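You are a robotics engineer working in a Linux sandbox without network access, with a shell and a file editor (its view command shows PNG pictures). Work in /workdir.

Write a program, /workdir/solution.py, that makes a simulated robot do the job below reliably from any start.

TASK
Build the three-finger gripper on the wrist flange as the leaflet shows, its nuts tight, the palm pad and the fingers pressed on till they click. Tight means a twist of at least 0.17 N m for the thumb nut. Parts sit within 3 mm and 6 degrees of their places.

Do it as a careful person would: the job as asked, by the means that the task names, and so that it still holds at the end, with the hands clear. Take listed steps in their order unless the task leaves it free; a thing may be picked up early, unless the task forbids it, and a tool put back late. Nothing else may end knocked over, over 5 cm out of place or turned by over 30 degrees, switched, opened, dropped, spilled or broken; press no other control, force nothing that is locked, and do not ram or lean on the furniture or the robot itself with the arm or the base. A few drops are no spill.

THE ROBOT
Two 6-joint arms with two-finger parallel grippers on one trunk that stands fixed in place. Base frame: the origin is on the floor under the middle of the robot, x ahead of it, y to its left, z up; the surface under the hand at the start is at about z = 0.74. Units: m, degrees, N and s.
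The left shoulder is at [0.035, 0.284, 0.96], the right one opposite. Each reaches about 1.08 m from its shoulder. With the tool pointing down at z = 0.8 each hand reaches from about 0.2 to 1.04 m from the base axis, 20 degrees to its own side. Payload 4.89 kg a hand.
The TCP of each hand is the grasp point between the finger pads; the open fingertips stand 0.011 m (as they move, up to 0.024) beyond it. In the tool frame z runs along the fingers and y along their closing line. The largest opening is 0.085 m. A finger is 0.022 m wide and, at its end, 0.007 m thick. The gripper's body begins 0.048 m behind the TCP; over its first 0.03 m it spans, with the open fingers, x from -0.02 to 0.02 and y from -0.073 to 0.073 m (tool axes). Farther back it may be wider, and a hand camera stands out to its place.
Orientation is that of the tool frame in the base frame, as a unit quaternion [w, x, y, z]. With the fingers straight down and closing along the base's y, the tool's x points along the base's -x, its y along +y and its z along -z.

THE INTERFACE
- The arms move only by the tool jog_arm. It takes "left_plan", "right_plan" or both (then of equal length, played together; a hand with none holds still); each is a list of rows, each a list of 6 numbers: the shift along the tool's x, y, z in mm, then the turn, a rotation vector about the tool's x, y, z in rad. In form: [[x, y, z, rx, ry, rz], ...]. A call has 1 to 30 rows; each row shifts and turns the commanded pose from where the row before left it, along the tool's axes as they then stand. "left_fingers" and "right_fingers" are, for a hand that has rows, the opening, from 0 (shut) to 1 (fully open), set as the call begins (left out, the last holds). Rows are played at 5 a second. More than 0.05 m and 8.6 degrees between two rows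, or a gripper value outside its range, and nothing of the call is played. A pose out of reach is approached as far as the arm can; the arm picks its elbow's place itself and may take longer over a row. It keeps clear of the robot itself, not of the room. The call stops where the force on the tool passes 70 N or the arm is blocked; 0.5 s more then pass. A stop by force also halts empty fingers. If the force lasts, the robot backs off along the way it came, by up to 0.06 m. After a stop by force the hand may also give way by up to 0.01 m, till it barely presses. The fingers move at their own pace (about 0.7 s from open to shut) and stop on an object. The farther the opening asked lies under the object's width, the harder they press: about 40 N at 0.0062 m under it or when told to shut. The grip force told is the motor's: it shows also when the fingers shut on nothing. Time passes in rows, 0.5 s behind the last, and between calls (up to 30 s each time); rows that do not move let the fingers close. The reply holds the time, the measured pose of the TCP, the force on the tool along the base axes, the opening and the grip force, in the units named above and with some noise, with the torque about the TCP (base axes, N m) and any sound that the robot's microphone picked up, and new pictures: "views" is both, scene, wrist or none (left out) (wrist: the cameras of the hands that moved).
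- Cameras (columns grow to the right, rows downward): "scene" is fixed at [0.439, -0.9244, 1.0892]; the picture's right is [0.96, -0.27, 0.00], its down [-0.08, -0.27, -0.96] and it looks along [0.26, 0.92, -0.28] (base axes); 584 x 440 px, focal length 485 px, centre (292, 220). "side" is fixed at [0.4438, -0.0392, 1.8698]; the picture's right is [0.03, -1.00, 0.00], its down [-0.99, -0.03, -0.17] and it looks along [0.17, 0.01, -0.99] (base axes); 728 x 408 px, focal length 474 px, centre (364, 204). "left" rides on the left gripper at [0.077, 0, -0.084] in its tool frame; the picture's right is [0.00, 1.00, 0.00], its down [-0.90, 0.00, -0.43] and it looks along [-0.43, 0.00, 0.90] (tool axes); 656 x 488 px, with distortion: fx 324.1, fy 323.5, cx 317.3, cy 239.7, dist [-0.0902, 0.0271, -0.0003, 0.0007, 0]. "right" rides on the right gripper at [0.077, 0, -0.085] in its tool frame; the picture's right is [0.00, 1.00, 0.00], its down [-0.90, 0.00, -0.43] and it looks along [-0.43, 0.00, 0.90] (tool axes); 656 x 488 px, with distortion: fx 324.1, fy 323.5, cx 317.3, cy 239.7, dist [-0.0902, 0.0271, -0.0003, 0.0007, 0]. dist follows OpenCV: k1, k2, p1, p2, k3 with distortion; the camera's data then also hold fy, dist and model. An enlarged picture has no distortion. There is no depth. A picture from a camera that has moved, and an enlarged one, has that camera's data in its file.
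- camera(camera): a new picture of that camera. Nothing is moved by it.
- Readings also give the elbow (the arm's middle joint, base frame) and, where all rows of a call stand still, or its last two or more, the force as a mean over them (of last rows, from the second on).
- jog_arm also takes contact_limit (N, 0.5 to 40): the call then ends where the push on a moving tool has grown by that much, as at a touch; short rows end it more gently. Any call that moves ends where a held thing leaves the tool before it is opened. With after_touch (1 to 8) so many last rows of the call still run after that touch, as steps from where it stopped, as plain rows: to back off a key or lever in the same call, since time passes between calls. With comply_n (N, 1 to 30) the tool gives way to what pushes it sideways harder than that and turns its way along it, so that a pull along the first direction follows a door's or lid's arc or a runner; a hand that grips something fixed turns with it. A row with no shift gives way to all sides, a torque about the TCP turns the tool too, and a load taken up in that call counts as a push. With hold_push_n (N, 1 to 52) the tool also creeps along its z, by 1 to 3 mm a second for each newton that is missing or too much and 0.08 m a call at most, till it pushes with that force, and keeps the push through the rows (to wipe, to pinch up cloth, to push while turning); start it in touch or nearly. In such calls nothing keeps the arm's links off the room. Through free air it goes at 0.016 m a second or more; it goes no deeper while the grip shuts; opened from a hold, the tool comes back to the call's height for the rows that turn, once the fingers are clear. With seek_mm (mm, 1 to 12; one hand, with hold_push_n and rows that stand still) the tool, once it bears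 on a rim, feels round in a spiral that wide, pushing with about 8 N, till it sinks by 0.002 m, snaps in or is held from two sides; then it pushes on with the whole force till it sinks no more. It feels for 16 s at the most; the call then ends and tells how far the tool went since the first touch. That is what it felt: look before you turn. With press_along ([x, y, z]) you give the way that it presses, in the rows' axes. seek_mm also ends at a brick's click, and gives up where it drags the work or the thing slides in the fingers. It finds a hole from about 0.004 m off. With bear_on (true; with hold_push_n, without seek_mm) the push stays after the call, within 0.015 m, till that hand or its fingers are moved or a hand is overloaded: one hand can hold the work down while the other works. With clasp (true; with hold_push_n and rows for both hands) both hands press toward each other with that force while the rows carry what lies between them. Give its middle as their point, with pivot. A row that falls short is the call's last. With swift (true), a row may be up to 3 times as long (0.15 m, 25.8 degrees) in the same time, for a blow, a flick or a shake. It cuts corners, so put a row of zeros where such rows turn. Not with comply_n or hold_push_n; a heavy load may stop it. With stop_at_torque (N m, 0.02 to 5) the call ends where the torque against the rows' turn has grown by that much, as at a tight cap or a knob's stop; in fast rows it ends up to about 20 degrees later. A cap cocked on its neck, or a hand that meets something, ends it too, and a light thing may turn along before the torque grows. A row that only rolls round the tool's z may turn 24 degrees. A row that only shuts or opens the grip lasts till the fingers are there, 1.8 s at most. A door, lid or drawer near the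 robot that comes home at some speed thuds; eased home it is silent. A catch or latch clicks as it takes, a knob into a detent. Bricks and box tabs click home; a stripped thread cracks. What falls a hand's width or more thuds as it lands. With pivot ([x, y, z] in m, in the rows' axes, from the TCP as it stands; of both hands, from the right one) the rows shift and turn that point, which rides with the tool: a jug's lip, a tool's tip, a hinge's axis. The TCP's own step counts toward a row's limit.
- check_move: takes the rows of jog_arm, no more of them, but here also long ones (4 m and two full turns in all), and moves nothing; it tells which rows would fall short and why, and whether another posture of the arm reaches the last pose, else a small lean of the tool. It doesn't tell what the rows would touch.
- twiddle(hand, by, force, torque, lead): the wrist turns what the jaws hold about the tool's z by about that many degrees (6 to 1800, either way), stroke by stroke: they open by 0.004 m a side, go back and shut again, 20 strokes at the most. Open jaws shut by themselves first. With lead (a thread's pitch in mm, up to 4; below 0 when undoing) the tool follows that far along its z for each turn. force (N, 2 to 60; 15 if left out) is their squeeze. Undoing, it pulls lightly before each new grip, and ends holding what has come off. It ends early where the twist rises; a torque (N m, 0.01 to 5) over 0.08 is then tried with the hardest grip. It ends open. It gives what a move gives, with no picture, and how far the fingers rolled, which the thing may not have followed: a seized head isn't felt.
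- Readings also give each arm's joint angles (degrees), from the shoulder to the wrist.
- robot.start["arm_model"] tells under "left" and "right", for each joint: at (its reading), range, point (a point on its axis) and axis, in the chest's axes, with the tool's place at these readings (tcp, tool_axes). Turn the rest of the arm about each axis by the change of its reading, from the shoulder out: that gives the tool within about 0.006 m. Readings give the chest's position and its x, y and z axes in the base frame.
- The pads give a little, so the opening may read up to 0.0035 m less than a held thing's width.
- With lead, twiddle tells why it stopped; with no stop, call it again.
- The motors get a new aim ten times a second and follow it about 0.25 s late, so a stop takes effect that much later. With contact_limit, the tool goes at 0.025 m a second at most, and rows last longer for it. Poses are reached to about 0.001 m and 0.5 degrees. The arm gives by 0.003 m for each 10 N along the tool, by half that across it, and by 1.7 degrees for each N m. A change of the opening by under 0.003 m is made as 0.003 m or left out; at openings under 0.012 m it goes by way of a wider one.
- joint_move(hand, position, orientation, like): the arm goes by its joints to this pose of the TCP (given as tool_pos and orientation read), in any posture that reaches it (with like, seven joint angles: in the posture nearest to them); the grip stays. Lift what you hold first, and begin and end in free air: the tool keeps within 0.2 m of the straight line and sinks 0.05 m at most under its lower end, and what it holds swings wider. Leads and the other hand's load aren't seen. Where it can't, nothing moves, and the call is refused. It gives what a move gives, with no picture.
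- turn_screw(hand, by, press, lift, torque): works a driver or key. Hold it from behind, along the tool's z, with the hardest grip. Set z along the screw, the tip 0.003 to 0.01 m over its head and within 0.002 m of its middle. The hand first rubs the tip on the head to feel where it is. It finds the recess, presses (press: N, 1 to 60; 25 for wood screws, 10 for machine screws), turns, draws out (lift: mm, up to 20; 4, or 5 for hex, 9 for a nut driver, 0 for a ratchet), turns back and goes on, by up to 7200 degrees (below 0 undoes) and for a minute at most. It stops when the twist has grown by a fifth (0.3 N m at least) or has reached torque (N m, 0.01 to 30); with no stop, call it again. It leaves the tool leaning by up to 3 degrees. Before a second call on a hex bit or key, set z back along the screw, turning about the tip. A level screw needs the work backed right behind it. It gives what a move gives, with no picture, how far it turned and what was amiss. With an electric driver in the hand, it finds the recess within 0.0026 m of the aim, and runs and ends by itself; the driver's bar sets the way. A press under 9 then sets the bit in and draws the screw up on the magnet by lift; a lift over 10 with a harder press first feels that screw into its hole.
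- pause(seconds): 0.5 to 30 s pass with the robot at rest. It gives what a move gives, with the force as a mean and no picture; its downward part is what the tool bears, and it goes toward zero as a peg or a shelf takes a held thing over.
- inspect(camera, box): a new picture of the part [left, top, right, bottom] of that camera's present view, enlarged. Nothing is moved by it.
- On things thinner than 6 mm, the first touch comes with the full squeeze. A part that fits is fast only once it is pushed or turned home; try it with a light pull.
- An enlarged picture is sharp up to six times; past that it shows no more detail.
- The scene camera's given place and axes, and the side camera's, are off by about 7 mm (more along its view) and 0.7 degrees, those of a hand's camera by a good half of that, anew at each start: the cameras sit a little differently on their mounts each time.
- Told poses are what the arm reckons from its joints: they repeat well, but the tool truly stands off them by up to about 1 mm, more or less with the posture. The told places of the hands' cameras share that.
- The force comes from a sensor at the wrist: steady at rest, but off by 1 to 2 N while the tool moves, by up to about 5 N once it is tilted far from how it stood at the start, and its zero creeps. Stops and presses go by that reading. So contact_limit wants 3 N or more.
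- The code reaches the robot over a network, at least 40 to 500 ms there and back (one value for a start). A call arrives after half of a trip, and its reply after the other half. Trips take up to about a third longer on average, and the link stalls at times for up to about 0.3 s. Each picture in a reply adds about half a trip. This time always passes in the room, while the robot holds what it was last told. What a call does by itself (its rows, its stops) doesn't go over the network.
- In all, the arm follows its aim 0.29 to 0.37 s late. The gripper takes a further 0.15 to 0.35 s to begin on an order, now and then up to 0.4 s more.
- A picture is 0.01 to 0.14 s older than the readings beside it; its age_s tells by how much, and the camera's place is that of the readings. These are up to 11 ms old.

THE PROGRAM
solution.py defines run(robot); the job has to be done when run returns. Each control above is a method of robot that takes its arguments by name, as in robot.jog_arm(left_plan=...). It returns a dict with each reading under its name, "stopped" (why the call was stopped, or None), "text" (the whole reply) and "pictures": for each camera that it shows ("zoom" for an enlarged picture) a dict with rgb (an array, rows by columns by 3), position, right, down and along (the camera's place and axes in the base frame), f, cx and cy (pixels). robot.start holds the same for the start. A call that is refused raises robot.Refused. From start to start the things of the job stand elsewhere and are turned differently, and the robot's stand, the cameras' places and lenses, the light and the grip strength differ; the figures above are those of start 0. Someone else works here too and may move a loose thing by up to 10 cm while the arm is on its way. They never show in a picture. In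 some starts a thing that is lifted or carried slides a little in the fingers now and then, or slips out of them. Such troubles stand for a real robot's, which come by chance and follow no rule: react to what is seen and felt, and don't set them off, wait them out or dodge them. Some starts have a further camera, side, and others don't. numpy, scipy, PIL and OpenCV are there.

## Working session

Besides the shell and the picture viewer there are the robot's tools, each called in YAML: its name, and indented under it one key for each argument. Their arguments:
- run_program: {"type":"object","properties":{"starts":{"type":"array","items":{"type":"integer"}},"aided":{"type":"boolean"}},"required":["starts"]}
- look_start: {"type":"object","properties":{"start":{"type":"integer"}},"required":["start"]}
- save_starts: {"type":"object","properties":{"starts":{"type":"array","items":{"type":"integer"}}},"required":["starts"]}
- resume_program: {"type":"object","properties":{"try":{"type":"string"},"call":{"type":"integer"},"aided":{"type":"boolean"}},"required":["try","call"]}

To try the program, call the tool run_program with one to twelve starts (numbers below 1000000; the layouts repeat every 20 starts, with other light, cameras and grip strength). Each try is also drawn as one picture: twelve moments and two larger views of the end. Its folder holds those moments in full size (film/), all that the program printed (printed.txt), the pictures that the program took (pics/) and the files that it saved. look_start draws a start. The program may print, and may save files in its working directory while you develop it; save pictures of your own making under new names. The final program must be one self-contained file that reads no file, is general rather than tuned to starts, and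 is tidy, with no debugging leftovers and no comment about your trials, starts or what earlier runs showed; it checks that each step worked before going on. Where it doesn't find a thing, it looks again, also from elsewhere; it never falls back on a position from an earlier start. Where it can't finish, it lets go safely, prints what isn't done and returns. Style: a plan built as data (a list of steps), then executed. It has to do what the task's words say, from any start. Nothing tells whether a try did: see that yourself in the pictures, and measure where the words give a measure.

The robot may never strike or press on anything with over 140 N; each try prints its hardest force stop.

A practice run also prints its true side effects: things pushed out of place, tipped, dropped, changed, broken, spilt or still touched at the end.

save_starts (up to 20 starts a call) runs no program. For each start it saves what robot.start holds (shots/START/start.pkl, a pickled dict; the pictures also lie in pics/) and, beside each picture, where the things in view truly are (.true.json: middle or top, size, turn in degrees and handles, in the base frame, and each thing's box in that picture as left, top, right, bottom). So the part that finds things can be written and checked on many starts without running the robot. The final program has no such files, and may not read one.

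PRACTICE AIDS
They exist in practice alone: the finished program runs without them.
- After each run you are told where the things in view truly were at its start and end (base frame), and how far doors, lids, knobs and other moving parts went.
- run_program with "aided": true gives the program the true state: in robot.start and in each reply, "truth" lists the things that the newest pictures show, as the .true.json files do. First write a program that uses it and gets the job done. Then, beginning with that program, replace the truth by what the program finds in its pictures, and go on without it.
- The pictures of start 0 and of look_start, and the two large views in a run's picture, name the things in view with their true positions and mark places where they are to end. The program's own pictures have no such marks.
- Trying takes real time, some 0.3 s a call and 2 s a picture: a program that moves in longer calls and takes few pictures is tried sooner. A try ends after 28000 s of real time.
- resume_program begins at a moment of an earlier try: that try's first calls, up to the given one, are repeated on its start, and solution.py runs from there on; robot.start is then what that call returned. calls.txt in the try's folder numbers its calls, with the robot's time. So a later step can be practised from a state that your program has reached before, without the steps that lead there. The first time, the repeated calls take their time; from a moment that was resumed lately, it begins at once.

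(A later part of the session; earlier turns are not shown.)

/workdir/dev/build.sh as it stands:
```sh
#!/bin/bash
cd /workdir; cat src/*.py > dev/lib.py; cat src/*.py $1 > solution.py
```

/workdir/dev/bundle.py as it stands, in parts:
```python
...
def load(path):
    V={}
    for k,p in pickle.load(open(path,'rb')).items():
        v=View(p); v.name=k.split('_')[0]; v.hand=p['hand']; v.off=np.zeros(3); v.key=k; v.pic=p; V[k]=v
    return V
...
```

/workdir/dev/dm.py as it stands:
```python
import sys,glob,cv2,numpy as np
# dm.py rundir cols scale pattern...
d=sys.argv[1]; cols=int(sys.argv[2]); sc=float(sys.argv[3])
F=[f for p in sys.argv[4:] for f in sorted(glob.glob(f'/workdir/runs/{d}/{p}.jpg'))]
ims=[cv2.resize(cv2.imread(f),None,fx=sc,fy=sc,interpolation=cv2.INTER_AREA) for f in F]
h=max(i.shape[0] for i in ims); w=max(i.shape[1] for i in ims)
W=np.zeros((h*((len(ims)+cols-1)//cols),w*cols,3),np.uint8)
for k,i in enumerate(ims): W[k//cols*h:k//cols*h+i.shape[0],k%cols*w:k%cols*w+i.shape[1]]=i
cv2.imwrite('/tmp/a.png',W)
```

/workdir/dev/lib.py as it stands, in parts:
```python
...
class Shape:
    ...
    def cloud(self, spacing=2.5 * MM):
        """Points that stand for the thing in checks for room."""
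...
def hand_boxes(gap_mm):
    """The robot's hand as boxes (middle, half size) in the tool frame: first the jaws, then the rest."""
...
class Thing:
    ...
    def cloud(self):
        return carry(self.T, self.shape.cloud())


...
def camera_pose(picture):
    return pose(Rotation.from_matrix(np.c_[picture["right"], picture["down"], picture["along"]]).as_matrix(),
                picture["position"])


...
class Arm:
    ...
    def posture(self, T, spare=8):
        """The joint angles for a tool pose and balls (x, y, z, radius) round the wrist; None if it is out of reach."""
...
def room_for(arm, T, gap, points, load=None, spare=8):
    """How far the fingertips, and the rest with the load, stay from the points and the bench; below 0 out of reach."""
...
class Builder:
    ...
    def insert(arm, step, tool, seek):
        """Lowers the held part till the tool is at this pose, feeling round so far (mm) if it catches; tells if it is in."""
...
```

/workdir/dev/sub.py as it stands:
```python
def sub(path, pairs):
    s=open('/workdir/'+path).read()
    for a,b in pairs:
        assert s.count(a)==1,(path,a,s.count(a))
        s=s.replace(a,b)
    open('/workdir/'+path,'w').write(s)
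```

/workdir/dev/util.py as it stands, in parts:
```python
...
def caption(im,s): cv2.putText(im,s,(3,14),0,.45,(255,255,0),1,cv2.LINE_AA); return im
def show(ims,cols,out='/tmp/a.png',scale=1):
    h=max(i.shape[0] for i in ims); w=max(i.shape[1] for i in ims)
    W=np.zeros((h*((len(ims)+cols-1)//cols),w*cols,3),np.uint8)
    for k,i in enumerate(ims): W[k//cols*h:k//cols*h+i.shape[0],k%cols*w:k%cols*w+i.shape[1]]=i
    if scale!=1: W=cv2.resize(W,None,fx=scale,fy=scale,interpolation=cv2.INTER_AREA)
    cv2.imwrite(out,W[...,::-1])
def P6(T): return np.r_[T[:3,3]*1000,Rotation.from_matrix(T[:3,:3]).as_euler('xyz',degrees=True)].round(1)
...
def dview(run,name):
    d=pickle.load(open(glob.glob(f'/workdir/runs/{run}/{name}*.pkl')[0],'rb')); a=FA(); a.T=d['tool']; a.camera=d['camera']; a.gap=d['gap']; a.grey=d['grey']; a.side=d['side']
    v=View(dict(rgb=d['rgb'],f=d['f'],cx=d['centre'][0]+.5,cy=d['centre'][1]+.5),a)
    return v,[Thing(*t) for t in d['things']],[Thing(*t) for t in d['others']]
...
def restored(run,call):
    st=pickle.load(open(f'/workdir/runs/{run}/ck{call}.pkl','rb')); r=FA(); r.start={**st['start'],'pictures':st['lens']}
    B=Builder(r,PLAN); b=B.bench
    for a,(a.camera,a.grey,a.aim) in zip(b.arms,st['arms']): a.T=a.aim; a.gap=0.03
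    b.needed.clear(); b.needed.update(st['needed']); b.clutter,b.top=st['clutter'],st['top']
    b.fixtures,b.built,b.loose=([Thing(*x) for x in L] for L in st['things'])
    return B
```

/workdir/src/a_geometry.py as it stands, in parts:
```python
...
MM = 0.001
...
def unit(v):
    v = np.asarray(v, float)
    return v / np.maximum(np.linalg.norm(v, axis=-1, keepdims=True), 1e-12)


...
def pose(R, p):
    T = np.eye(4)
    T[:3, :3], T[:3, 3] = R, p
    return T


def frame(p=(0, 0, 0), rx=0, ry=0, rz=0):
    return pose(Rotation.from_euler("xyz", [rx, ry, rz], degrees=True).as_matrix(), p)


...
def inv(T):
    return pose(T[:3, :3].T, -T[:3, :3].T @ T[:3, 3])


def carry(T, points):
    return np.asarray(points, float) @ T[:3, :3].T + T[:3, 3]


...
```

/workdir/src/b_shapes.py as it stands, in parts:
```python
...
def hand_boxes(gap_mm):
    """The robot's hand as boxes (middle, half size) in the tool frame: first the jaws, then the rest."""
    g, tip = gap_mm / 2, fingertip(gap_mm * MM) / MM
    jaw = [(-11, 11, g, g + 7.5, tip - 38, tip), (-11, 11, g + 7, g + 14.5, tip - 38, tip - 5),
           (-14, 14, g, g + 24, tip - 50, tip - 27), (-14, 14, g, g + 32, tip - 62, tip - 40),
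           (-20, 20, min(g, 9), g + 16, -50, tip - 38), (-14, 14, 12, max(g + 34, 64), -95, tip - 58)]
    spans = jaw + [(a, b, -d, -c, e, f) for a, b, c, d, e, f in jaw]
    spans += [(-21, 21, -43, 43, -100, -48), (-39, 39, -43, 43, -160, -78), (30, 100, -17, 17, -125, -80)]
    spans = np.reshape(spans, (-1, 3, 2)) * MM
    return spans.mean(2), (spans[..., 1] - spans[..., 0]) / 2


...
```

View /tmp/a.png

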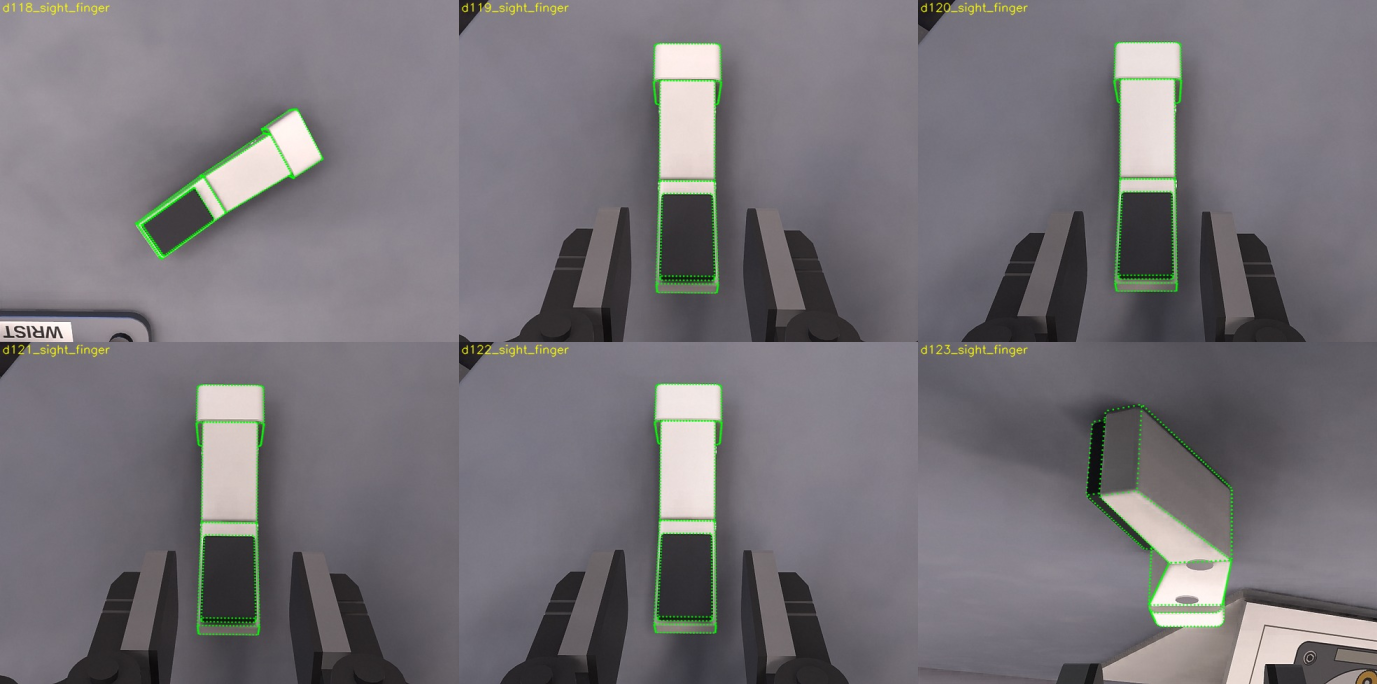

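```bash
cd /workdir; dev/build.sh dev/harness.py; export NOBUILD=1; cat > /tmp/t.py <<'E'
import sys; sys.path.insert(0,'/workdir/dev')
from util import *
import re
cks=sorted(int(re.findall(r'ck(\d+)',f)[0]) for f in glob.glob('runs/024_start41/ck*.pkl')); print(cks)
B=restored('024_start41',max(c for c in cks if c<640)); b=B.bench
for t in b.things: print(t.kind,P6(t.T))
for n in ('d119','d120','d121','d122'):
    v,th,oth=dview('024_start41',n); arm=[a for a in b.arms if a.side==v.arm.side][0]
    T=v.tool; print(n,arm.side,P6(T),'z',T[:3,2],'x',T[:3,0])
    pts=np.concatenate([b.clutter]+[t.cloud() for t in oth])
    for d in (0,0.015,0.055):
        TT=T@frame(d*Z); q,balls=arm.posture(TT); print('  ',d,q.round(0),room_for(arm,TT,0.028,pts))
    print(arm.posture(T@frame(.015*Z))[1].round(3))
E
python3 /tmp/t.py; ls runs/024_start41/film
```

```text
[57, 125, 144, 163, 182, 201, 220, 261, 280, 316, 349, 405, 449, 560, 603, 713, 765]
rack [ 600.3 -245.   740.    -0.    -0.    -0.1]
leaflet [892.7 -44.2 740.2   0.    0.1   3.3]
flange [675.3  -9.8 740.7  -0.    0.   -0. ]
servo [675.6 -10.2 760.9  -0.    0.   -0.1]
sleeve [627.   -9.8 760.8  -0.    0.    0.1]
sleeve [699.5 -51.3 760.8  -0.   -0.  -75. ]
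sleeve [699.4  32.2 760.7  -0.   -0.  -60. ]
guide [675.7  -9.9 789.4  -0.    0.   -0.2]
cam [675.6 -10.5 795.2  -0.    0.   -0.5]
slider [655.8  25.8 801.4   0.    0.  119.5]
slider [717.  -10.2 801.4  -0.    0.   -0.4]
slider [ 654.8  -45.8  801.4    0.    -0.  -120.3]
cover [675.   -9.6 813.9   0.    0.  120. ]
nut [699.7  31.9 819.5   0.    0.  119.9]
nut [699.6 -51.5 819.5  -0.    0.   -0.1]
nut [ 627.5   -9.8  819.6    0.    -0.  -149.5]
pad [674.8  -9.7 826.2   0.    0.   74.9]
finger [ 553.4 -311.   760.6  -99.     0.1   87.9]
finger [ 886.1 -283.8  751.1  -91.8    0.7  123.2]
finger [ 506.2 -209.   751.4  -91.8    0.   -31.9]
d119 left [558.8  68.  810.  179.8 -40.9 122.9] z [-0.35  0.55 -0.76] x [-0.41  0.63  0.65]
   0 [ 30.  49.  69.  81. 108. -22.] (np.float64(0.02), np.float64(0.011887752900941718))
   0.015 [ 29.  49.  71.  83. 108. -22.] (np.float64(0.02), np.float64(0.011887752900941774))
   0.055 [ 28.  48.  78.  89. 109. -23.] (np.float64(0.0030856396840043265), np.float64(0.006876962225997247))
[[ 0.61 -0.01  0.91  0.04]
 [ 0.64 -0.06  0.98  0.06]
 [ 0.65 -0.07  1.    0.06]
 [ 0.57 -0.02  1.04  0.06]
 [ 0.55 -0.01  1.06  0.06]
 [ 0.64  0.1   1.04  0.06]
 [ 0.66  0.13  1.04  0.06]]
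d120 right [ 559.3   67.8  808.3 -180.   -40.6  122.8] z [-0.35  0.55 -0.76] x [-0.41  0.64  0.65]
   0 [ 20.  42.  91. 122.  51.  73.] (np.float64(0.02), np.float64(0.010708311557446427))
   0.015 [ 21.  43.  91. 124.  50.  74.] (np.float64(0.02), np.float64(0.010708311557446483))
   0.055 [ 23.  46.  91. 129.  50.  77.] (np.float64(0.0012590078558081252), np.float64(0.005488966209441442))
[[ 0.61 -0.01  0.91  0.04]
 [ 0.64 -0.06  0.98  0.06]
 [ 0.65 -0.07  1.    0.06]
 [ 0.55 -0.09  1.    0.06]
 [ 0.52 -0.1   1.    0.06]
 [ 0.59 -0.22  1.    0.06]
 [ 0.61 -0.25  1.    0.06]]
d121 left [560.1  69.3 808.6 179.6 -40.5 123.4] z [-0.35  0.55 -0.76] x [-0.42  0.64  0.65]
   0 [ 29.  49.  69.  81. 108. -21.] (np.float64(0.02), np.float64(0.011862298960041463))
   0.015 [ 29.  49.  72.  84. 108. -22.] (np.float64(0.02), np.float64(0.011862298960041463))
   0.055 [ 28.  48.  78.  90. 109. -23.] (np.float64(0.0013474323791442533), np.float64(0.006499674626929853))
[[ 0.61 -0.    0.91  0.04]
 [ 0.64 -0.06  0.98  0.06]
 [ 0.65 -0.07  1.    0.06]
 [ 0.57 -0.02  1.04  0.06]
 [ 0.55 -0.    1.06  0.06]
 [ 0.64  0.1   1.04  0.06]
 [ 0.65  0.14  1.04  0.06]]
d122 right [559.   68.7 809.4 179.6 -40.7 123.4] z [-0.35  0.55 -0.76] x [-0.42  0.63  0.65]
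   0 [ 20.  42.  91. 122.  50.  73.] (np.float64(0.02), np.float64(0.012120508927227137))
   0.015 [ 21.  43.  91. 124.  50.  74.] (np.float64(0.02), np.float64(0.012120508927227137))
   0.055 [ 23.  46.  91. 129.  50.  77.] (np.float64(0.002330735794466965), np.float64(0.007032833026154587))
[[ 0.61 -0.01  0.91  0.04]
 [ 0.64 -0.06  0.98  0.06]
 [ 0.65 -0.07  1.    0.06]
 [ 0.55 -0.09  1.    0.06]
 [ 0.52 -0.1   1.    0.06]
 [ 0.59 -0.22  1.    0.06]
 [ 0.61 -0.25  1.    0.06]]
00_0s.png
01_64s.png
02_131s.png
03_215s.png
04_296s.png
05_456s.png
06_634s.png
07_966s.png
08_1149s.png
09_1468s.png
10_1738s.png
11_2113s.png
```

View /workdir/runs/024_start56/film.png

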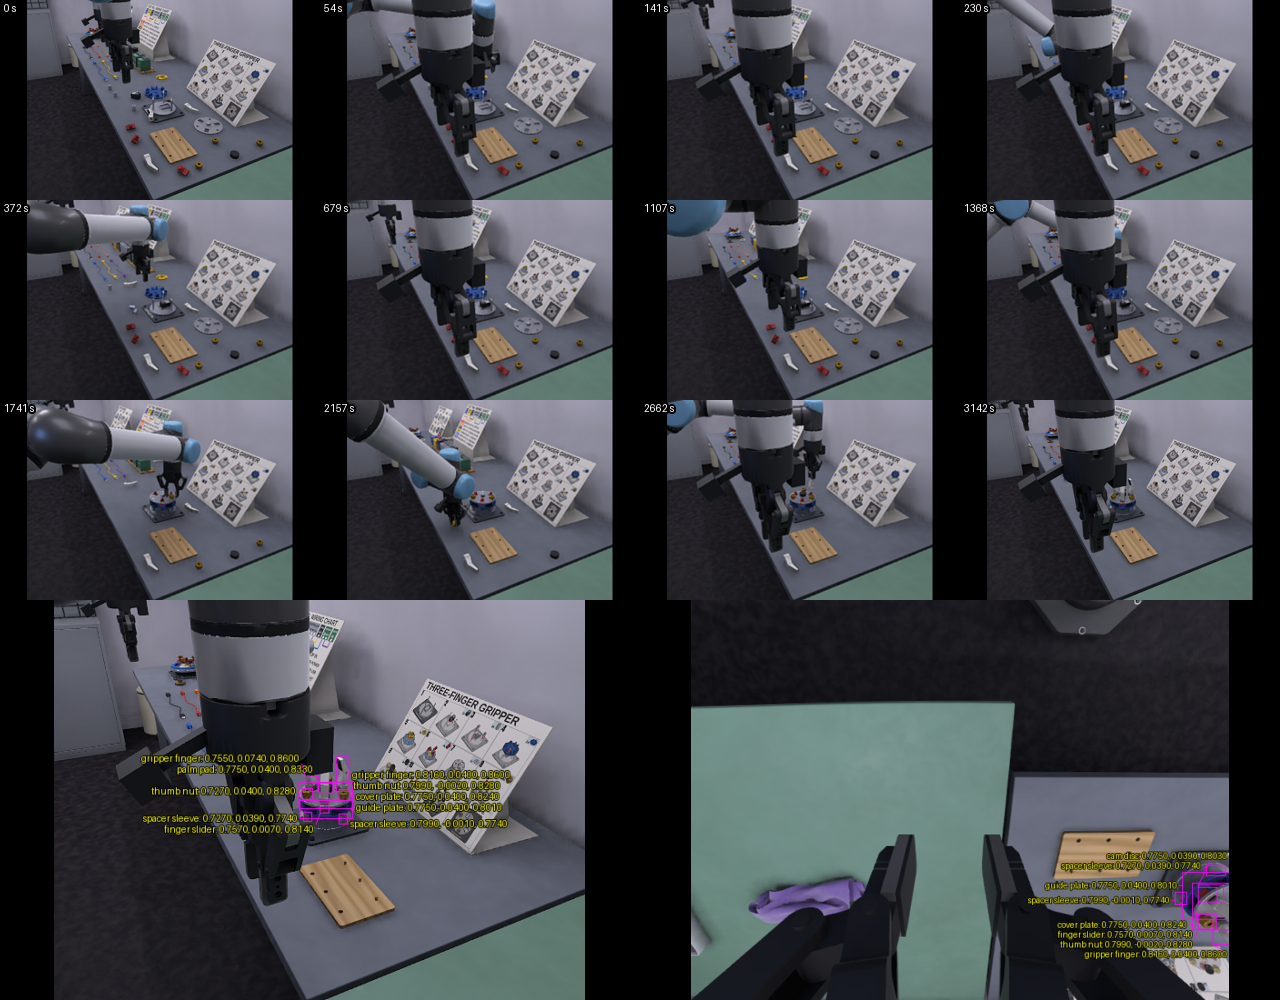

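```bash
cd /workdir; export NOBUILD=1; cat > /tmp/t.py <<'E'
import sys; sys.path.insert(0,'/workdir/dev')
from util import *
B=restored('024_start41',603); b=B.bench
v,th,oth=dview('024_start41','d119'); T=v.tool@frame(.015*Z)
m,h=hand_boxes(28)
for t in oth:
    p=carry(inv(T),t.cloud()); out=np.linalg.norm(np.maximum(abs(p[:,None]-m)-h,0),axis=2); i,j=np.unravel_index(out.argmin(),out.shape)
    if out.min()<0.05: print(t.kind,(out.min()*1e3).round(1),(p[i]*1e3).round(0),j, 'rad',(np.hypot(*p[:,:2].T).min()*1e3).round(0))
E
python3 /tmp/t.py; cat runs/024_start41/printed.txt | tail -20 | cut -c1-250; ls runs/024_start56/film
```

```text
flange 24.3 [-63.  17. -93.] 13 rad 65.0
sleeve 49.1 [-85.  13. -60.] 13 rad 86.0
guide 18.6 [-52.  44. -65.] 13 rad 68.0
cam 39.7 [-77.  49. -70.] 13 rad 89.0
slider 15.1 [-50.  54. -87.] 13 rad 73.0
cover 13.0 [-48.  34. -68.] 13 rad 57.0
nut 49.7 [ -60.   88. -103.] 13 rad 106.0
nut 11.9 [-51.  17. -95.] 13 rad 53.0
pad 28.6 [ -66.   51. -112.] 13 rad 82.0
slider: it slipped out of the jaws
cover: the jaws did not close on it
nut: it slipped out of the jaws
nut: it slipped out of the jaws
nut: the jaws did not close on it
nut: the jaws did not close on it
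nut: the jaws did not close on it
nut: the jaws did not close on it
nut: the jaws did not close on it
pad: it slipped out of the jaws
finger: it slipped out of the jaws
finger: the left arm does not reach its pose
finger: the right arm does not reach its pose
finger: the left arm was stopped
finger: the hand met something on its way to it
The gripper is built.
real 2817 s cpu 349 rss 331
00_0s.png
01_54s.png
02_141s.png
03_230s.png
04_372s.png
05_679s.png
06_1107s.png
07_1368s.png
08_1741s.png
09_2157s.png
10_2662s.png
11_3142s.png
```

```bash
cd /workdir; python3 - <<'E'
import cv2,numpy as np
a=cv2.imread('runs/024_start41/film/10_1738s.png'); b=cv2.imread('runs/024_start56/film/06_1107s.png') if False else None
import glob
F=['runs/024_start41/film/10_1738s.png','runs/024_start41/film/11_2113s.png',sorted(glob.glob('runs/024_start56/film/*'))[0],sorted(glob.glob('runs/024_start56/film/*'))[5]]
I=[cv2.resize(cv2.imread(f),(700,527)) for f in F]
cv2.imwrite('/tmp/a.png',np.vstack([np.hstack(I[:2]),np.hstack(I[2:])]))
E
```

```text
(no output)
```

View /tmp/a.png

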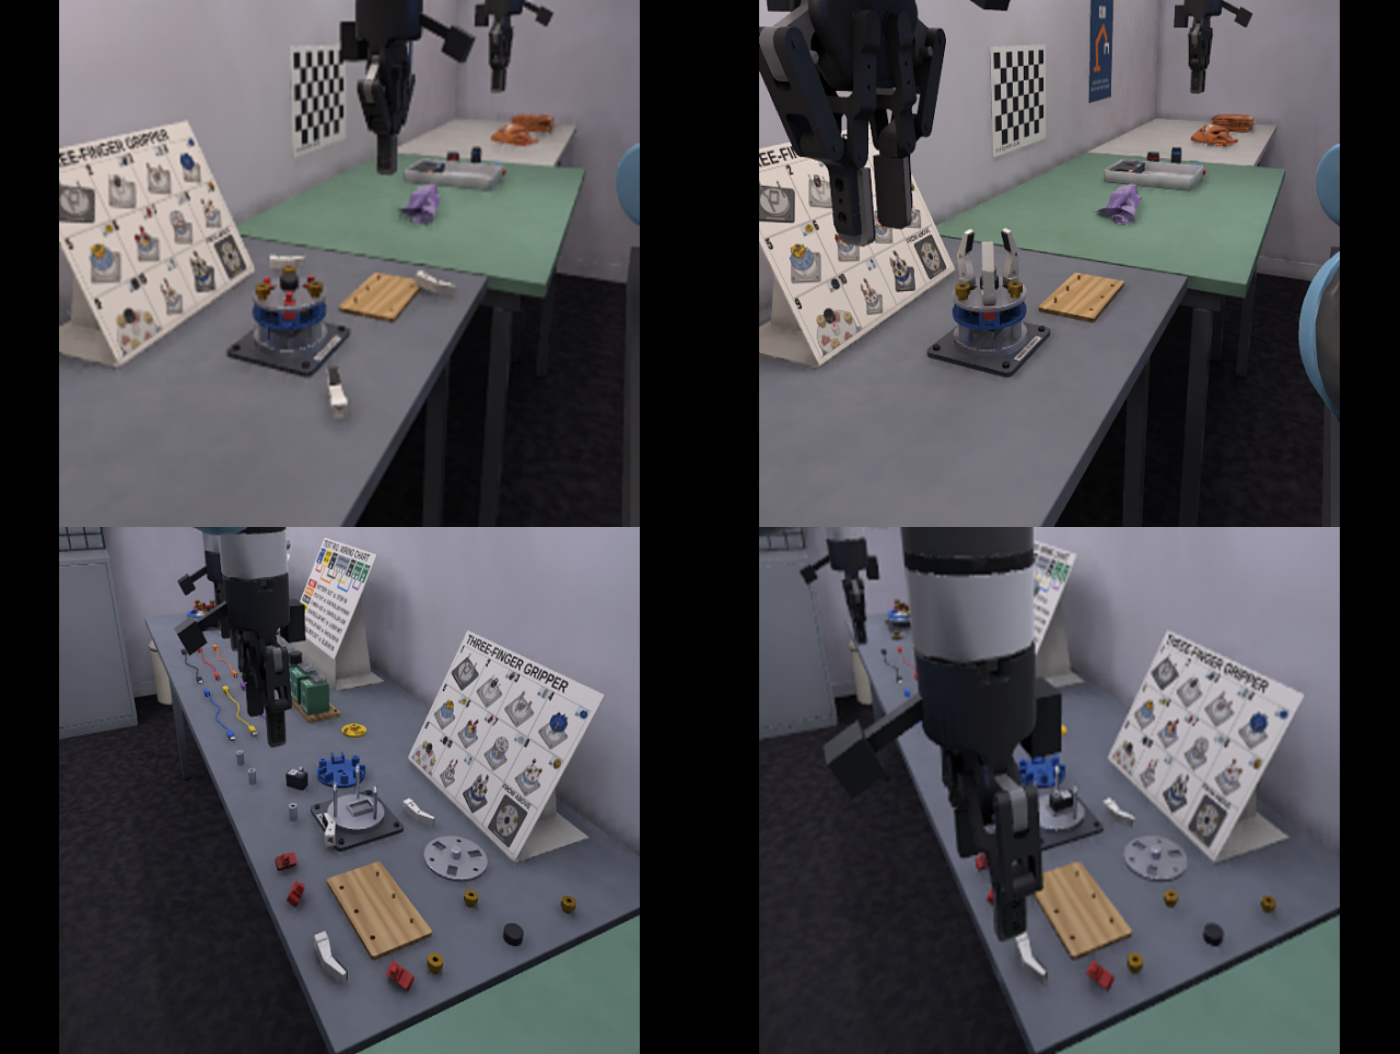

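```bash
cd /workdir; ls runs/024_start56/pics | head; cat runs/024_start56/pics/000_scene.json; ls shots | head -30; python3 -c "
import cv2; print(cv2.imread('runs/024_start56/film/05_679s.png').shape)"
```

```text
000_left.json
000_left.png
000_right.json
000_right.png
000_scene.json
000_scene.png
000_side.json
000_side.png
003_zoom.json
003_zoom.png
{"position": [0.3575, -0.8099, 1.3214], "right": [0.9038, -0.428, 0.0], "down": [-0.205, -0.4329, -0.8778], "along": [0.3757, 0.7933, -0.479], "f": 511.8, "cx": 292.0, "cy": 220.0, "age_s": 0.068}0
1
10
11
12
13
14
15
16
17
18
19
2
3
4
48
5
6
7
8
9
(400, 640, 3)
```

```bash
cd /workdir; export NOBUILD=1; cat > /tmp/t.py <<'E'
import sys; sys.path.insert(0,'/workdir/dev')
from util import *
res=[]
for k in range(20):
    s=pickle.load(open(f'shots/{k}/start.pkl','rb'))
    p=s['pictures']['scene']; C=camera_pose(p)
    for side in ('left','right'):
        w,x,y,z=s[side+'_orientation']; T=pose(Rotation.from_quat([x,y,z,w]).as_matrix(),s[side+'_tool_pos'])
        l=carry(inv(C),carry(T,[0,0,-.11])); uv=l[:2]/l[2]*p['f']+[p['cx'],p['cy']]
        if 60<uv[0]<520 and 30<uv[1]<400: res.append((l[2],k,side,T,C,p,uv))
res.sort(key=lambda r:r[0]); ims=[]
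for d,k,side,T,C,p,uv in res[:6]:
    z=d/p['f']*1000/0.55  # 0.55mm per px
    M=np.array([[z,0,230-z*uv[0]],[0,z,200-z*uv[1]]]); im=cv2.warpAffine(cv2.convertScaleAbs(p['rgb'],alpha=1.8),M,(460,460),flags=cv2.INTER_CUBIC)
    def px(q):
        l=carry(inv(C),carry(T,np.array(q)*MM)); u=l[:2]/l[2]*p['f']+[p['cx']-.5,p['cy']-.5]; return tuple(int(round(a)) for a in M@np.r_[u,1])
    def box(a,b,c,d_,e,f,col):
        P=list(itertools.product((a,b),(c,d_),(e,f)))
        for u in P:
            for v in P:
                if sum(i!=j for i,j in zip(u,v))==1: cv2.line(im,px(u),px(v),col,1)
    box(-39,39,-43,43,-160,-78,(0,255,0)); box(30,100,-17,17,-125,-80,(255,255,0)); box(-64,-38,-20,20,-135,-85,(255,0,0))
    ims.append(caption(im,f'{k} {side} {d:.2f} view {np.round(inv(T)[:3,:3]@unit(T[:3,3]-C[:3,3]),2)}'))
show(ims,3)
E
python3 /tmp/t.py
```

```text
(no output)
```

View /tmp/a.png

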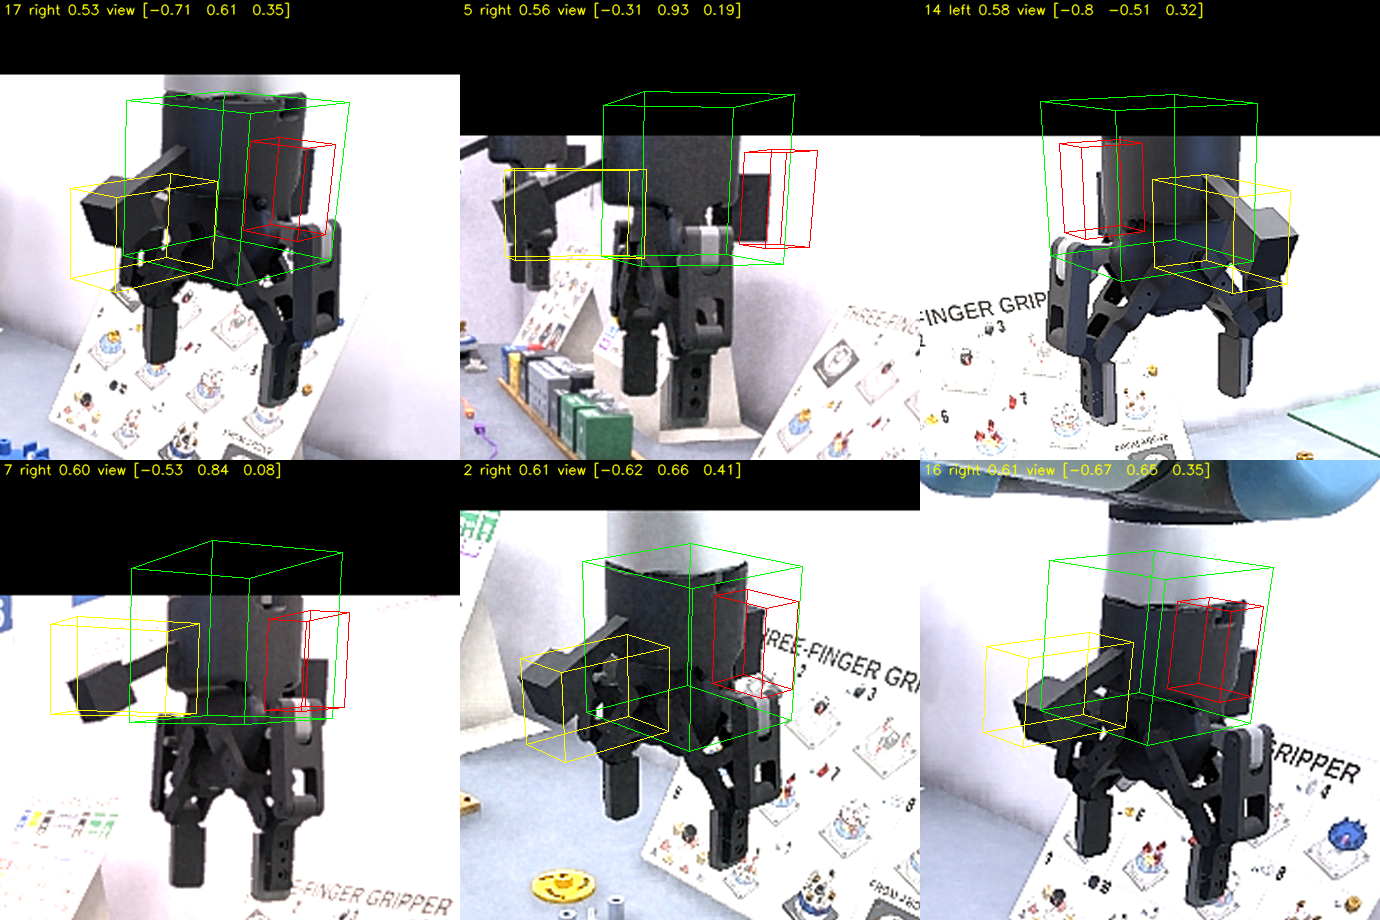

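```bash
cd /workdir; python3 - <<'E'
import sys; sys.path.insert(0,'dev')
from sub import sub
sub('src/b_shapes.py',[("(30, 100, -17, 17, -125, -80)]","(30, 100, -17, 17, -125, -80),\n              (-60, -30, -20, 20, -125, -82)]")])
E
grep -n "INJECT\|search\|found\|slipped\|sleeve: l\|sleeve: r" runs/024_start56/log.txt | head -70 | cut -c1-200
```

```text
7:[55]    found guide [([0.821, 0.219, 0.753], 0.65)]
8:[55]    found cover [([0.898, -0.152, 0.75], 0.83)]
9:[55]    found cam [([0.948, 0.405, 0.749], 0.79)]
10:[55]    found slider [([0.662, -0.337, 0.756], 0.76), ([0.591, -0.035, 0.756], 0.72), ([0.583, -0.119, 0.757], 0.66)]
11:[55]    found servo [([0.706, 0.218, 0.762], 0.76), ([0.491, -0.379, 0.768], 0.47), ([0.872, 0.506, 0.764], 0.38)]
12:[55]    found finger [([0.582, -0.264, 0.751], 0.74), ([0.901, -0.013, 0.749], 0.68), ([0.7, 0.012, 0.758], 0.65), ([0.419, -0.566, 0.75], 0.39), ([0.997, -0.174, 0.768], 0.3)]
13:[55]    found pad [([0.872, -0.347, 0.747], 0.83), ([1.006, -0.343, 0.738], 0.45), ([0.727, -0.343, 0.74], 0.44)]
14:[55]    found nut [([0.999, -0.341, 0.747], 0.87), ([0.724, -0.34, 0.748], 0.83), ([0.855, -0.256, 0.749], 0.77), ([0.687, 0.515, 0.752], 0.32)]
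15:[55]    found sleeve [([0.656, 0.101, 0.753], 0.9), ([0.61, 0.371, 0.754], 0.71), ([0.613, 0.274, 0.754], 0.7), ([0.621, 0.494, 0.753], 0.49), ([0.741, 0.493, 0.758], 0.47)]
35:[100] sleeve: left builds=True tilt 6/0 w 18 at [0.656 0.101 0.753] up 0.99 t 223.7
38:[110] sleeve: it slipped out of the jaws
39:[110]    searching {'sleeve': 1} search_changes [0.6746 0.0843 0.8339] cpu 76
40:[118]    found sleeve [([0.317, 0.083, 0.754], 0.65), ([0.314, 0.077, 0.739], 0.63), ([0.649, 0.077, 0.75], 0.51)]
47:[125] sleeve: left builds=True tilt 0/0 w 18 at [0.612 0.275 0.754] up 1.0 t 282.0
50:[135] sleeve: it slipped out of the jaws
51:[135]    searching {'sleeve': 1} search_flange [0.7276 0.0399 0.8781] cpu 89
52:[142]    found sleeve []
54:[142]    searching {'sleeve': 1} search_changes [0.7276 0.0399 0.8781] cpu 111
55:[149]    found sleeve [([0.665, 0.126, 0.746], 0.56)]
59:[152]    searching {'sleeve': 1} search_changes [0.7276 0.0399 0.8781] cpu 124
60:[177]    found sleeve [([0.651, 0.117, 0.749], 0.55), ([0.655, 0.132, 0.771], 0.54), ([0.313, 0.232, 0.747], 0.35)]
68:[183]    searching {'sleeve': 1} search_bench [0.7276 0.0399 0.8781] cpu 144
69:[208]    found sleeve [([0.656, 0.126, 0.754], 0.57), ([0.743, 0.495, 0.756], 0.52), ([0.688, 0.498, 0.741], 0.48)]
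77:[215]    searching {'sleeve': 1} search_bench [0.7276 0.0399 0.8781] cpu 171
78:[241]    found sleeve [([0.618, 0.492, 0.756], 0.58), ([0.743, 0.497, 0.748], 0.55), ([0.679, 0.493, 0.753], 0.53)]
86:[249] sleeve: left builds=True tilt 1/0 w 18 at [0.61  0.371 0.754] up 1.0 t 593.1
90:[251]    searching {'sleeve': 2} search_changes [0.60981045 0.37092416 0.75388509] cpu 200
91:[257]    found sleeve [([0.674, 0.319, 0.751], 0.9), ([0.314, 0.079, 0.741], 0.71), ([0.314, 0.061, 0.74], 0.58), ([0.342, 0.092, 0.745], 0.5)]
100:[265]    searching {'sleeve': 1} search_flange [0.60981045 0.37092416 0.75388509] cpu 214
101:[273]    found sleeve []
103:[273]    searching {'sleeve': 1} search_changes [0.60981045 0.37092416 0.75388509] cpu 237
104:[299]    found sleeve [([0.512, -0.382, 0.75], 0.56), ([0.656, 0.125, 0.761], 0.55), ([0.468, -0.379, 0.755], 0.52)]
112:[307]    searching {'sleeve': 1} search_bench [0.60981045 0.37092416 0.75388509] cpu 255
113:[333]    found sleeve [([0.656, 0.125, 0.749], 0.65), ([0.742, 0.494, 0.757], 0.57), ([0.883, 0.583, 0.745], 0.5)]
121:[340] sleeve: left builds=True tilt 0/0 w 18 at [0.671 0.321 0.754] up 1.0 t 816.7
126:[352]    INJECT sleeve row 3 of 5 [0.726 0.039 0.871]
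127:[354] sleeve: it slipped out of the jaws at its seat
130:[358] sleeve: left builds=False tilt 0/0 w 18 at [0.65  0.077 0.749] up -0.0 t 850.0
135:[373] sleeve: left builds=False tilt 45/45 w 18 at [0.605 0.075 0.749] up 0.0 t 880.4
140:[388] sleeve: left builds=True tilt 0/0 w 18 at [0.605 0.075 0.754] up 1.0 t 908.4
149:[407] sleeve: left builds=False tilt 8/15 w 18 at [0.875 0.643 0.749] up -0.13 t 945.2
151:[410] sleeve: left builds=False tilt 8/15 w 18 at [0.875 0.643 0.749] up -0.13 t 956.2
153:[411] sleeve: left builds=False tilt 8/15 w 18 at [0.875 0.643 0.749] up -0.13 t 958.8
155:[414] sleeve: left builds=False tilt 8/15 w 18 at [0.875 0.643 0.749] up -0.13 t 965.2
160:[417]    searching {'sleeve': 1} search_flange None cpu 303
161:[424]    found sleeve []
163:[424]    searching {'sleeve': 1} search_changes None cpu 322
164:[450]    found sleeve [([0.497, -0.381, 0.759], 0.72), ([0.477, -0.382, 0.744], 0.64), ([0.313, 0.078, 0.743], 0.63)]
172:[458]    searching {'sleeve': 1} search_bench None cpu 336
173:[484]    found sleeve [([0.657, 0.125, 0.747], 0.61), ([0.743, 0.494, 0.756], 0.56), ([0.882, 0.587, 0.744], 0.54)]
184:[493]    searching {'sleeve': 1} search_flange None cpu 370
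185:[500]    found sleeve []
187:[500]    searching {'sleeve': 1} search_changes None cpu 389
188:[525]    found sleeve [([0.651, 0.134, 0.779], 0.58), ([0.651, 0.119, 0.752], 0.54), ([0.315, 0.229, 0.742], 0.39)]
194:[530] sleeve: left builds=False tilt 1/0 w 18 at [0.654 0.121 0.749] up -0.0 t 1267.1
199:[545] sleeve: left builds=False tilt 45/45 w 18 at [0.61  0.13  0.749] up 0.0 t 1294.8
204:[560] sleeve: left builds=True tilt 0/0 w 18 at [0.61  0.13  0.754] up 1.0 t 1322.5
216:[587]    INJECT guide row 3 of 5 [0.834 0.267 0.794]
217:[589] guide: it slipped out of the jaws
218:[589]    searching {'guide': 1} search_changes [0.834  0.2667 0.8016] cpu 411
219:[595]    found guide [([0.822, 0.223, 0.753], 0.64)]
309:[770] nut: it slipped out of the jaws
310:[770]    searching {'nut': 1} search_changes [ 0.9929 -0.341   0.8012] cpu 499
311:[776]    found nut [([0.986, -0.354, 0.751], 0.72)]
317:[788] nut: it slipped out of the jaws
318:[788]    searching {'nut': 1} search_changes [ 0.8498 -0.2508  0.8069] cpu 509
319:[794]    found nut [([0.905, -0.246, 0.753], 0.75), ([0.909, -0.246, 0.739], 0.56)]
335:[837]    INJECT nut row 2 of 5 [ 0.61  -0.025  0.785]
336:[839] nut: it slipped out of the jaws
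337:[839]    searching {'nut': 1} search_changes [ 0.6102 -0.0252  0.7999] cpu 528
```

```bash
cd /workdir; sed -n 38,122p runs/024_start56/log.txt | grep "sight\|found\|kept" | cut -c1-170; ls runs/024_start56 | grep 'd0[1-9].*sight_sleeve.jpg' | tr '\n' ' '
```

```text
[118]    found sleeve [([0.317, 0.083, 0.754], 0.65), ([0.314, 0.077, 0.739], 0.63), ([0.649, 0.077, 0.75], 0.51)]
[118]    kept s014
[121]    sight sleeve 0.09 flat 0.12 moved 0.8 -1.8 -0.9 13.7 -2.9 0.2 free-flat -0.9 1.5 0.2 -16.7 4.3 0.5
[121]    sight sleeve 0.40 flat 0.34 moved 25.4 -12.6 65.1 4.9 170.2 16.3 free-flat -0.2 6.2 0.1 2.6 -0.0 0.0
[123]    sight sleeve 0.10 flat 0.10 moved 1.2 6.9 -1.9 -9.9 -3.4 0.6 free-flat -1.0 -6.3 0.4 9.9 1.2 -0.1
[123]    sight sleeve 0.49 flat 0.31 moved -18.8 1.9 -36.2 -5.9 -5.1 1.0 free-flat -0.2 1.0 -0.2 4.1 0.4 -0.0
[125]    sight sleeve 0.64 flat 0.66 moved 1.8 -1.3 0.1 -1.0 -5.3 0.4 free-flat -0.0 0.5 0.0 1.5 0.0 -0.0
[127]    sight sleeve 0.86 flat 0.85 moved 0.7 -0.9 0.0 -0.0 -0.0 -0.4 free-flat -0.0 -0.0 0.3 -0.1 -0.3 -0.0
[142]    found sleeve []
[142]    kept s021
[149]    found sleeve [([0.665, 0.126, 0.746], 0.56)]
[149]    kept s022
[152]    sight sleeve 0.33 flat 0.44 moved -0.9 2.4 -0.3 -2.7 0.4 0.1 free-flat 0.6 -2.9 -0.5 4.3 0.1 -0.0
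[152]    sight sleeve 0.52 flat 0.50 moved -20.4 3.3 21.2 -2.9 91.1 -2.7 free-flat 0.2 -0.3 0.1 -3.6 -0.5 -0.0
[177]    found sleeve [([0.651, 0.117, 0.749], 0.55), ([0.655, 0.132, 0.771], 0.54), ([0.313, 0.232, 0.747], 0.35)]
[177]    kept s025
[179]    sight sleeve 0.52 flat 0.46 moved -2.7 0.3 -0.2 2.3 1.8 -0.9 free-flat 0.1 0.9 -0.1 4.7 -0.7 0.0
[179]    sight sleeve 0.66 flat 0.57 moved -4.2 0.7 28.2 -3.3 -176.7 3.8 free-flat 0.2 -2.0 0.3 -4.1 -0.4 -0.0
[181]    sight sleeve 0.19 flat 0.19 moved 0.6 -20.8 -2.2 4.0 -8.4 -0.8 free-flat -0.1 20.3 0.2 -7.5 2.7 0.2
[181]    sight sleeve 0.38 flat 0.48 moved 8.4 -21.2 4.6 3.9 -85.7 -3.1 free-flat 1.1 19.3 -1.6 -2.2 -0.8 -0.0
[183]    sight sleeve 0.12 flat 0.08 moved 0.8 7.2 1.6 20.6 0.4 -1.1 free-flat -0.5 -7.6 1.7 -24.8 1.9 0.6
[183]    sight sleeve 0.37 flat 0.33 moved 46.6 -3.2 32.4 20.6 1.6 1.6 free-flat 0.1 -2.0 0.3 -3.0 -0.1 -0.0
[208]    found sleeve [([0.656, 0.126, 0.754], 0.57), ([0.743, 0.495, 0.756], 0.52), ([0.688, 0.498, 0.741], 0.48)]
[208]    kept s032
[211]    sight sleeve 0.45 flat 0.46 moved -2.1 -4.0 0.9 2.9 3.6 0.7 free-flat 0.3 1.6 -0.2 -1.6 -0.1 -0.0
[211]    sight sleeve 0.49 flat 0.47 moved -3.7 -5.1 29.0 7.5 179.8 4.0 free-flat 0.4 2.5 -0.2 4.4 -2.6 0.1
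[213]    sight sleeve 0.19 flat 0.07 moved 0.6 2.5 1.1 8.1 -1.2 1.4 free-flat -5.2 19.8 11.1 76.4 21.5 -1.8
[213]    sight sleeve 0.39 flat 0.28 moved -2.5 25.5 27.7 -35.0 104.4 -85.3 free-flat -0.0 2.6 -0.2 7.6 0.2 -0.0
[215]    sight sleeve 0.26 flat 0.23 moved -1.0 9.4 1.9 6.1 0.5 0.2 free-flat -0.2 -11.0 0.2 -11.9 0.3 0.1
[215]    sight sleeve 0.38 flat 0.41 moved 14.7 6.9 30.0 -1.7 172.1 9.3 free-flat -0.3 2.7 0.4 6.3 1.3 -0.1
[241]    found sleeve [([0.618, 0.492, 0.756], 0.58), ([0.743, 0.497, 0.748], 0.55), ([0.679, 0.493, 0.753], 0.53)]
[241]    kept s039
[245]    sight sleeve 0.17 flat 0.21 moved -5.5 -15.6 13.5 -60.5 13.0 -4.0 free-flat 3.8 18.9 8.7 61.1 -12.4 3.5
[245]    sight sleeve 0.42 flat 0.42 moved -12.9 22.2 33.3 -37.4 97.7 -61.0 free-flat 0.1 0.4 -0.0 0.6 -0.2 0.0
[247]    sight sleeve 0.13 flat 0.30 moved 2.7 -2.9 6.9 -28.4 -13.6 -9.6 free-flat -3.0 7.0 -5.7 27.4 8.7 1.6
[247]    sight sleeve 0.41 flat 0.38 moved -9.0 20.5 1.6 61.3 -22.3 -0.2 free-flat 0.2 2.0 -0.0 3.1 -0.6 0.0
[249]    sight sleeve 0.14 flat 0.15 moved 0.4 -5.8 1.9 -30.2 -0.8 1.7 free-flat 0.8 6.2 1.3 30.8 1.0 -0.2
[249]    sight sleeve 0.40 flat 0.36 moved 7.2 24.3 -5.1 55.1 -53.0 -29.5 free-flat -0.5 0.8 0.4 8.3 1.3 -0.1
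[251]    sight sleeve 0.04 flat 0.04 moved 0.0 -0.7 0.2 0.9 -0.1 1.0 free-flat 0.2 -0.1 0.1 -1.6 -1.5 -0.2
[251]    sight sleeve 0.00 flat 0.00 moved 47.2 28.2 9.7 57.6 -85.1 -86.5 free-flat -0.2 -0.1 0.0 -0.2 0.6 0.0
[257]    found sleeve [([0.674, 0.319, 0.751], 0.9), ([0.314, 0.079, 0.741], 0.71), ([0.314, 0.061, 0.74], 0.58), ([0.342, 0.092, 0.745], 0.5)]
[257]    kept s048
[259]    sight sleeve 0.90 flat 0.81 moved -1.8 -5.6 4.6 -12.4 2.2 -9.3 free-flat -0.8 4.5 -3.1 8.6 0.4 10.6
[261]    sight sleeve 0.10 flat 0.12 moved 1.1 11.3 2.3 13.1 -1.3 0.4 free-flat -1.5 -9.4 -0.2 -11.2 2.4 0.1
[261]    sight sleeve 0.50 flat 0.32 moved 20.0 -3.5 62.7 12.4 175.1 13.6 free-flat -0.1 1.6 -0.3 4.1 0.3 -0.0
[263]    sight sleeve 0.11 flat 0.12 moved 0.0 7.1 -0.6 -8.5 1.8 0.1 free-flat 0.1 -8.1 0.1 3.1 0.2 -0.0
[263]    sight sleeve 0.36 flat 0.36 moved -26.1 2.7 -31.6 -8.5 -1.0 -0.6 free-flat -0.1 -0.7 -0.0 0.1 0.0 -0.0
[265]    sight sleeve 0.10 flat 0.12 moved -0.6 1.7 -0.5 -11.2 2.6 -0.1 free-flat 0.1 -2.5 0.2 7.7 0.3 -0.0
[265]    sight sleeve 0.19 flat 0.19 moved -38.2 0.0 -5.3 -10.3 68.0 -5.5 free-flat 0.1 0.9 0.0 0.3 0.1 -0.0
[273]    found sleeve []
[273]    kept s056
[299]    found sleeve [([0.512, -0.382, 0.75], 0.56), ([0.656, 0.125, 0.761], 0.55), ([0.468, -0.379, 0.755], 0.52)]
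[299]    kept s057
[301]    sight sleeve 0.25 flat 0.31 moved 1.6 -0.2 1.3 4.7 -1.8 -0.4 free-flat -0.2 -0.0 -0.3 -6.8 -1.0 -0.0
[301]    sight sleeve 0.53 flat 0.47 moved 8.0 -2.4 29.4 0.8 -176.6 -7.2 free-flat 0.1 -0.6 -0.3 3.0 -1.3 0.0
[304]    sight sleeve 0.44 flat 0.40 moved 0.2 -3.8 0.1 2.6 0.0 -0.3 free-flat -0.3 7.0 -0.6 -1.9 0.0 0.0
[304]    sight sleeve 0.45 flat 0.56 moved -5.3 -13.0 28.3 -0.8 177.6 7.0 free-flat -1.7 6.5 0.9 -0.1 1.5 0.0
[307]    sight sleeve 0.24 flat 0.16 moved -0.9 1.0 0.2 0.5 1.2 0.2 free-flat 0.3 6.0 -0.3 -3.1 -0.5 -0.0
[307]    sight sleeve 0.51 flat 0.43 moved 18.3 -0.9 -2.7 5.1 22.3 0.1 free-flat -0.0 4.1 -0.0 1.4 0.5 -0.0
[333]    found sleeve [([0.656, 0.125, 0.749], 0.65), ([0.742, 0.494, 0.757], 0.57), ([0.883, 0.583, 0.745], 0.5)]
[333]    kept s064
[335]    sight sleeve 0.51 flat 0.48 moved 2.9 -0.9 -0.5 -3.8 -3.3 0.0 free-flat -0.2 1.2 -0.2 4.1 0.0 -0.0
[335]    sight sleeve 0.64 flat 0.57 moved 3.5 0.9 27.6 1.5 177.1 -5.8 free-flat 0.2 -2.1 0.4 -4.1 -0.4 -0.0
[337]    sight sleeve 0.19 flat 0.05 moved 0.8 1.8 2.0 6.0 -2.6 -5.0 free-flat 4.8 19.8 10.9 76.8 -16.4 -0.6
[337]    sight sleeve 0.38 flat 0.38 moved 8.5 23.3 30.7 -13.9 123.8 -94.2 free-flat 0.2 1.9 0.2 0.4 -0.2 0.0
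[340]    sight sleeve 0.15 flat 0.15 moved 2.4 1.5 -2.0 -10.8 7.5 0.1 free-flat -1.1 -4.4 -0.4 6.4 0.6 -0.0
[340]    sight sleeve 0.64 flat 0.43 moved -74.1 2.9 18.1 -4.8 85.8 -11.1 free-flat -0.2 1.9 -0.9 7.5 0.9 -0.1
[342]    sight sleeve 0.84 flat 0.84 moved -0.1 0.1 0.0 0.0 0.0 -4.2 free-flat 0.0 -0.0 0.4 0.3 0.2 0.8
d013_sight_sleeve.jpg d015_sight_sleeve.jpg d016_sight_sleeve.jpg d017_sight_sleeve.jpg d018_sight_sleeve.jpg d019_sight_sleeve.jpg d020_sight_sleeve.jpg d023_sight_sleeve.jpg d024_sight_sleeve.jpg d026_sight_sleeve.jpg d027_sight_sleeve.jpg d028_sight_sleeve.jpg d029_sight_sleeve.jpg d030_sight_sleeve.jpg d031_sight_sleeve.jpg d033_sight_sleeve.jpg d034_sight_sleeve.jpg d035_sight_sleeve.jpg d036_sight_sleeve.jpg d037_sight_sleeve.jpg d038_sight_sleeve.jpg d040_sight_sleeve.jpg d041_sight_sleeve.jpg d042_sight_sleeve.jpg d043_sight_sleeve.jpg d044_sight_sleeve.jpg d045_sight_sleeve.jpg d046_sight_sleeve.jpg d047_sight_sleeve.jpg d049_sight_sleeve.jpg d050_sight_sleeve.jpg d051_sight_sleeve.jpg d052_sight_sleeve.jpg d053_sight_sleeve.jpg d054_sight_sleeve.jpg d055_sight_sleeve.jpg d058_sight_sleeve.jpg d059_sight_sleeve.jpg d060_sight_sleeve.jpg d061_sight_sleeve.jpg d062_sight_sleeve.jpg d063_sight_sleeve.jpg d065_sight_sleeve.jpg d066_sight_sleeve.jpg d067_sight_sleeve.jpg d068_sight_sleeve.jpg d069_sight_sleeve.jpg d070_sight_sleeve.jpg d071_sight_sleeve.jpg d076_sight_sleeve.jpg d078_sight_sleeve.jpg d080_sight_sleeve.jpg d085_sight_sleeve.jpg d086_sight_sleeve.jpg d089_sight_sleeve.jpg d090_sight_sleeve.jpg d091_sight_sleeve.jpg d092_sight_sleeve.jpg d093_sight_sleeve.jpg d094_sight_sleeve.jpg d096_sight_sleeve.jpg d097_sight_sleeve.jpg d098_sight_sleeve.jpg d099_sight_sleeve.jpg 
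```

```bash
cd /workdir; python3 dev/dm.py 024_start56 4 0.53 d019* d023* d024* d026* d027* d033* d034* d066* d070* d085* d086* d097* 2>&1
```

```text
(no output)
```

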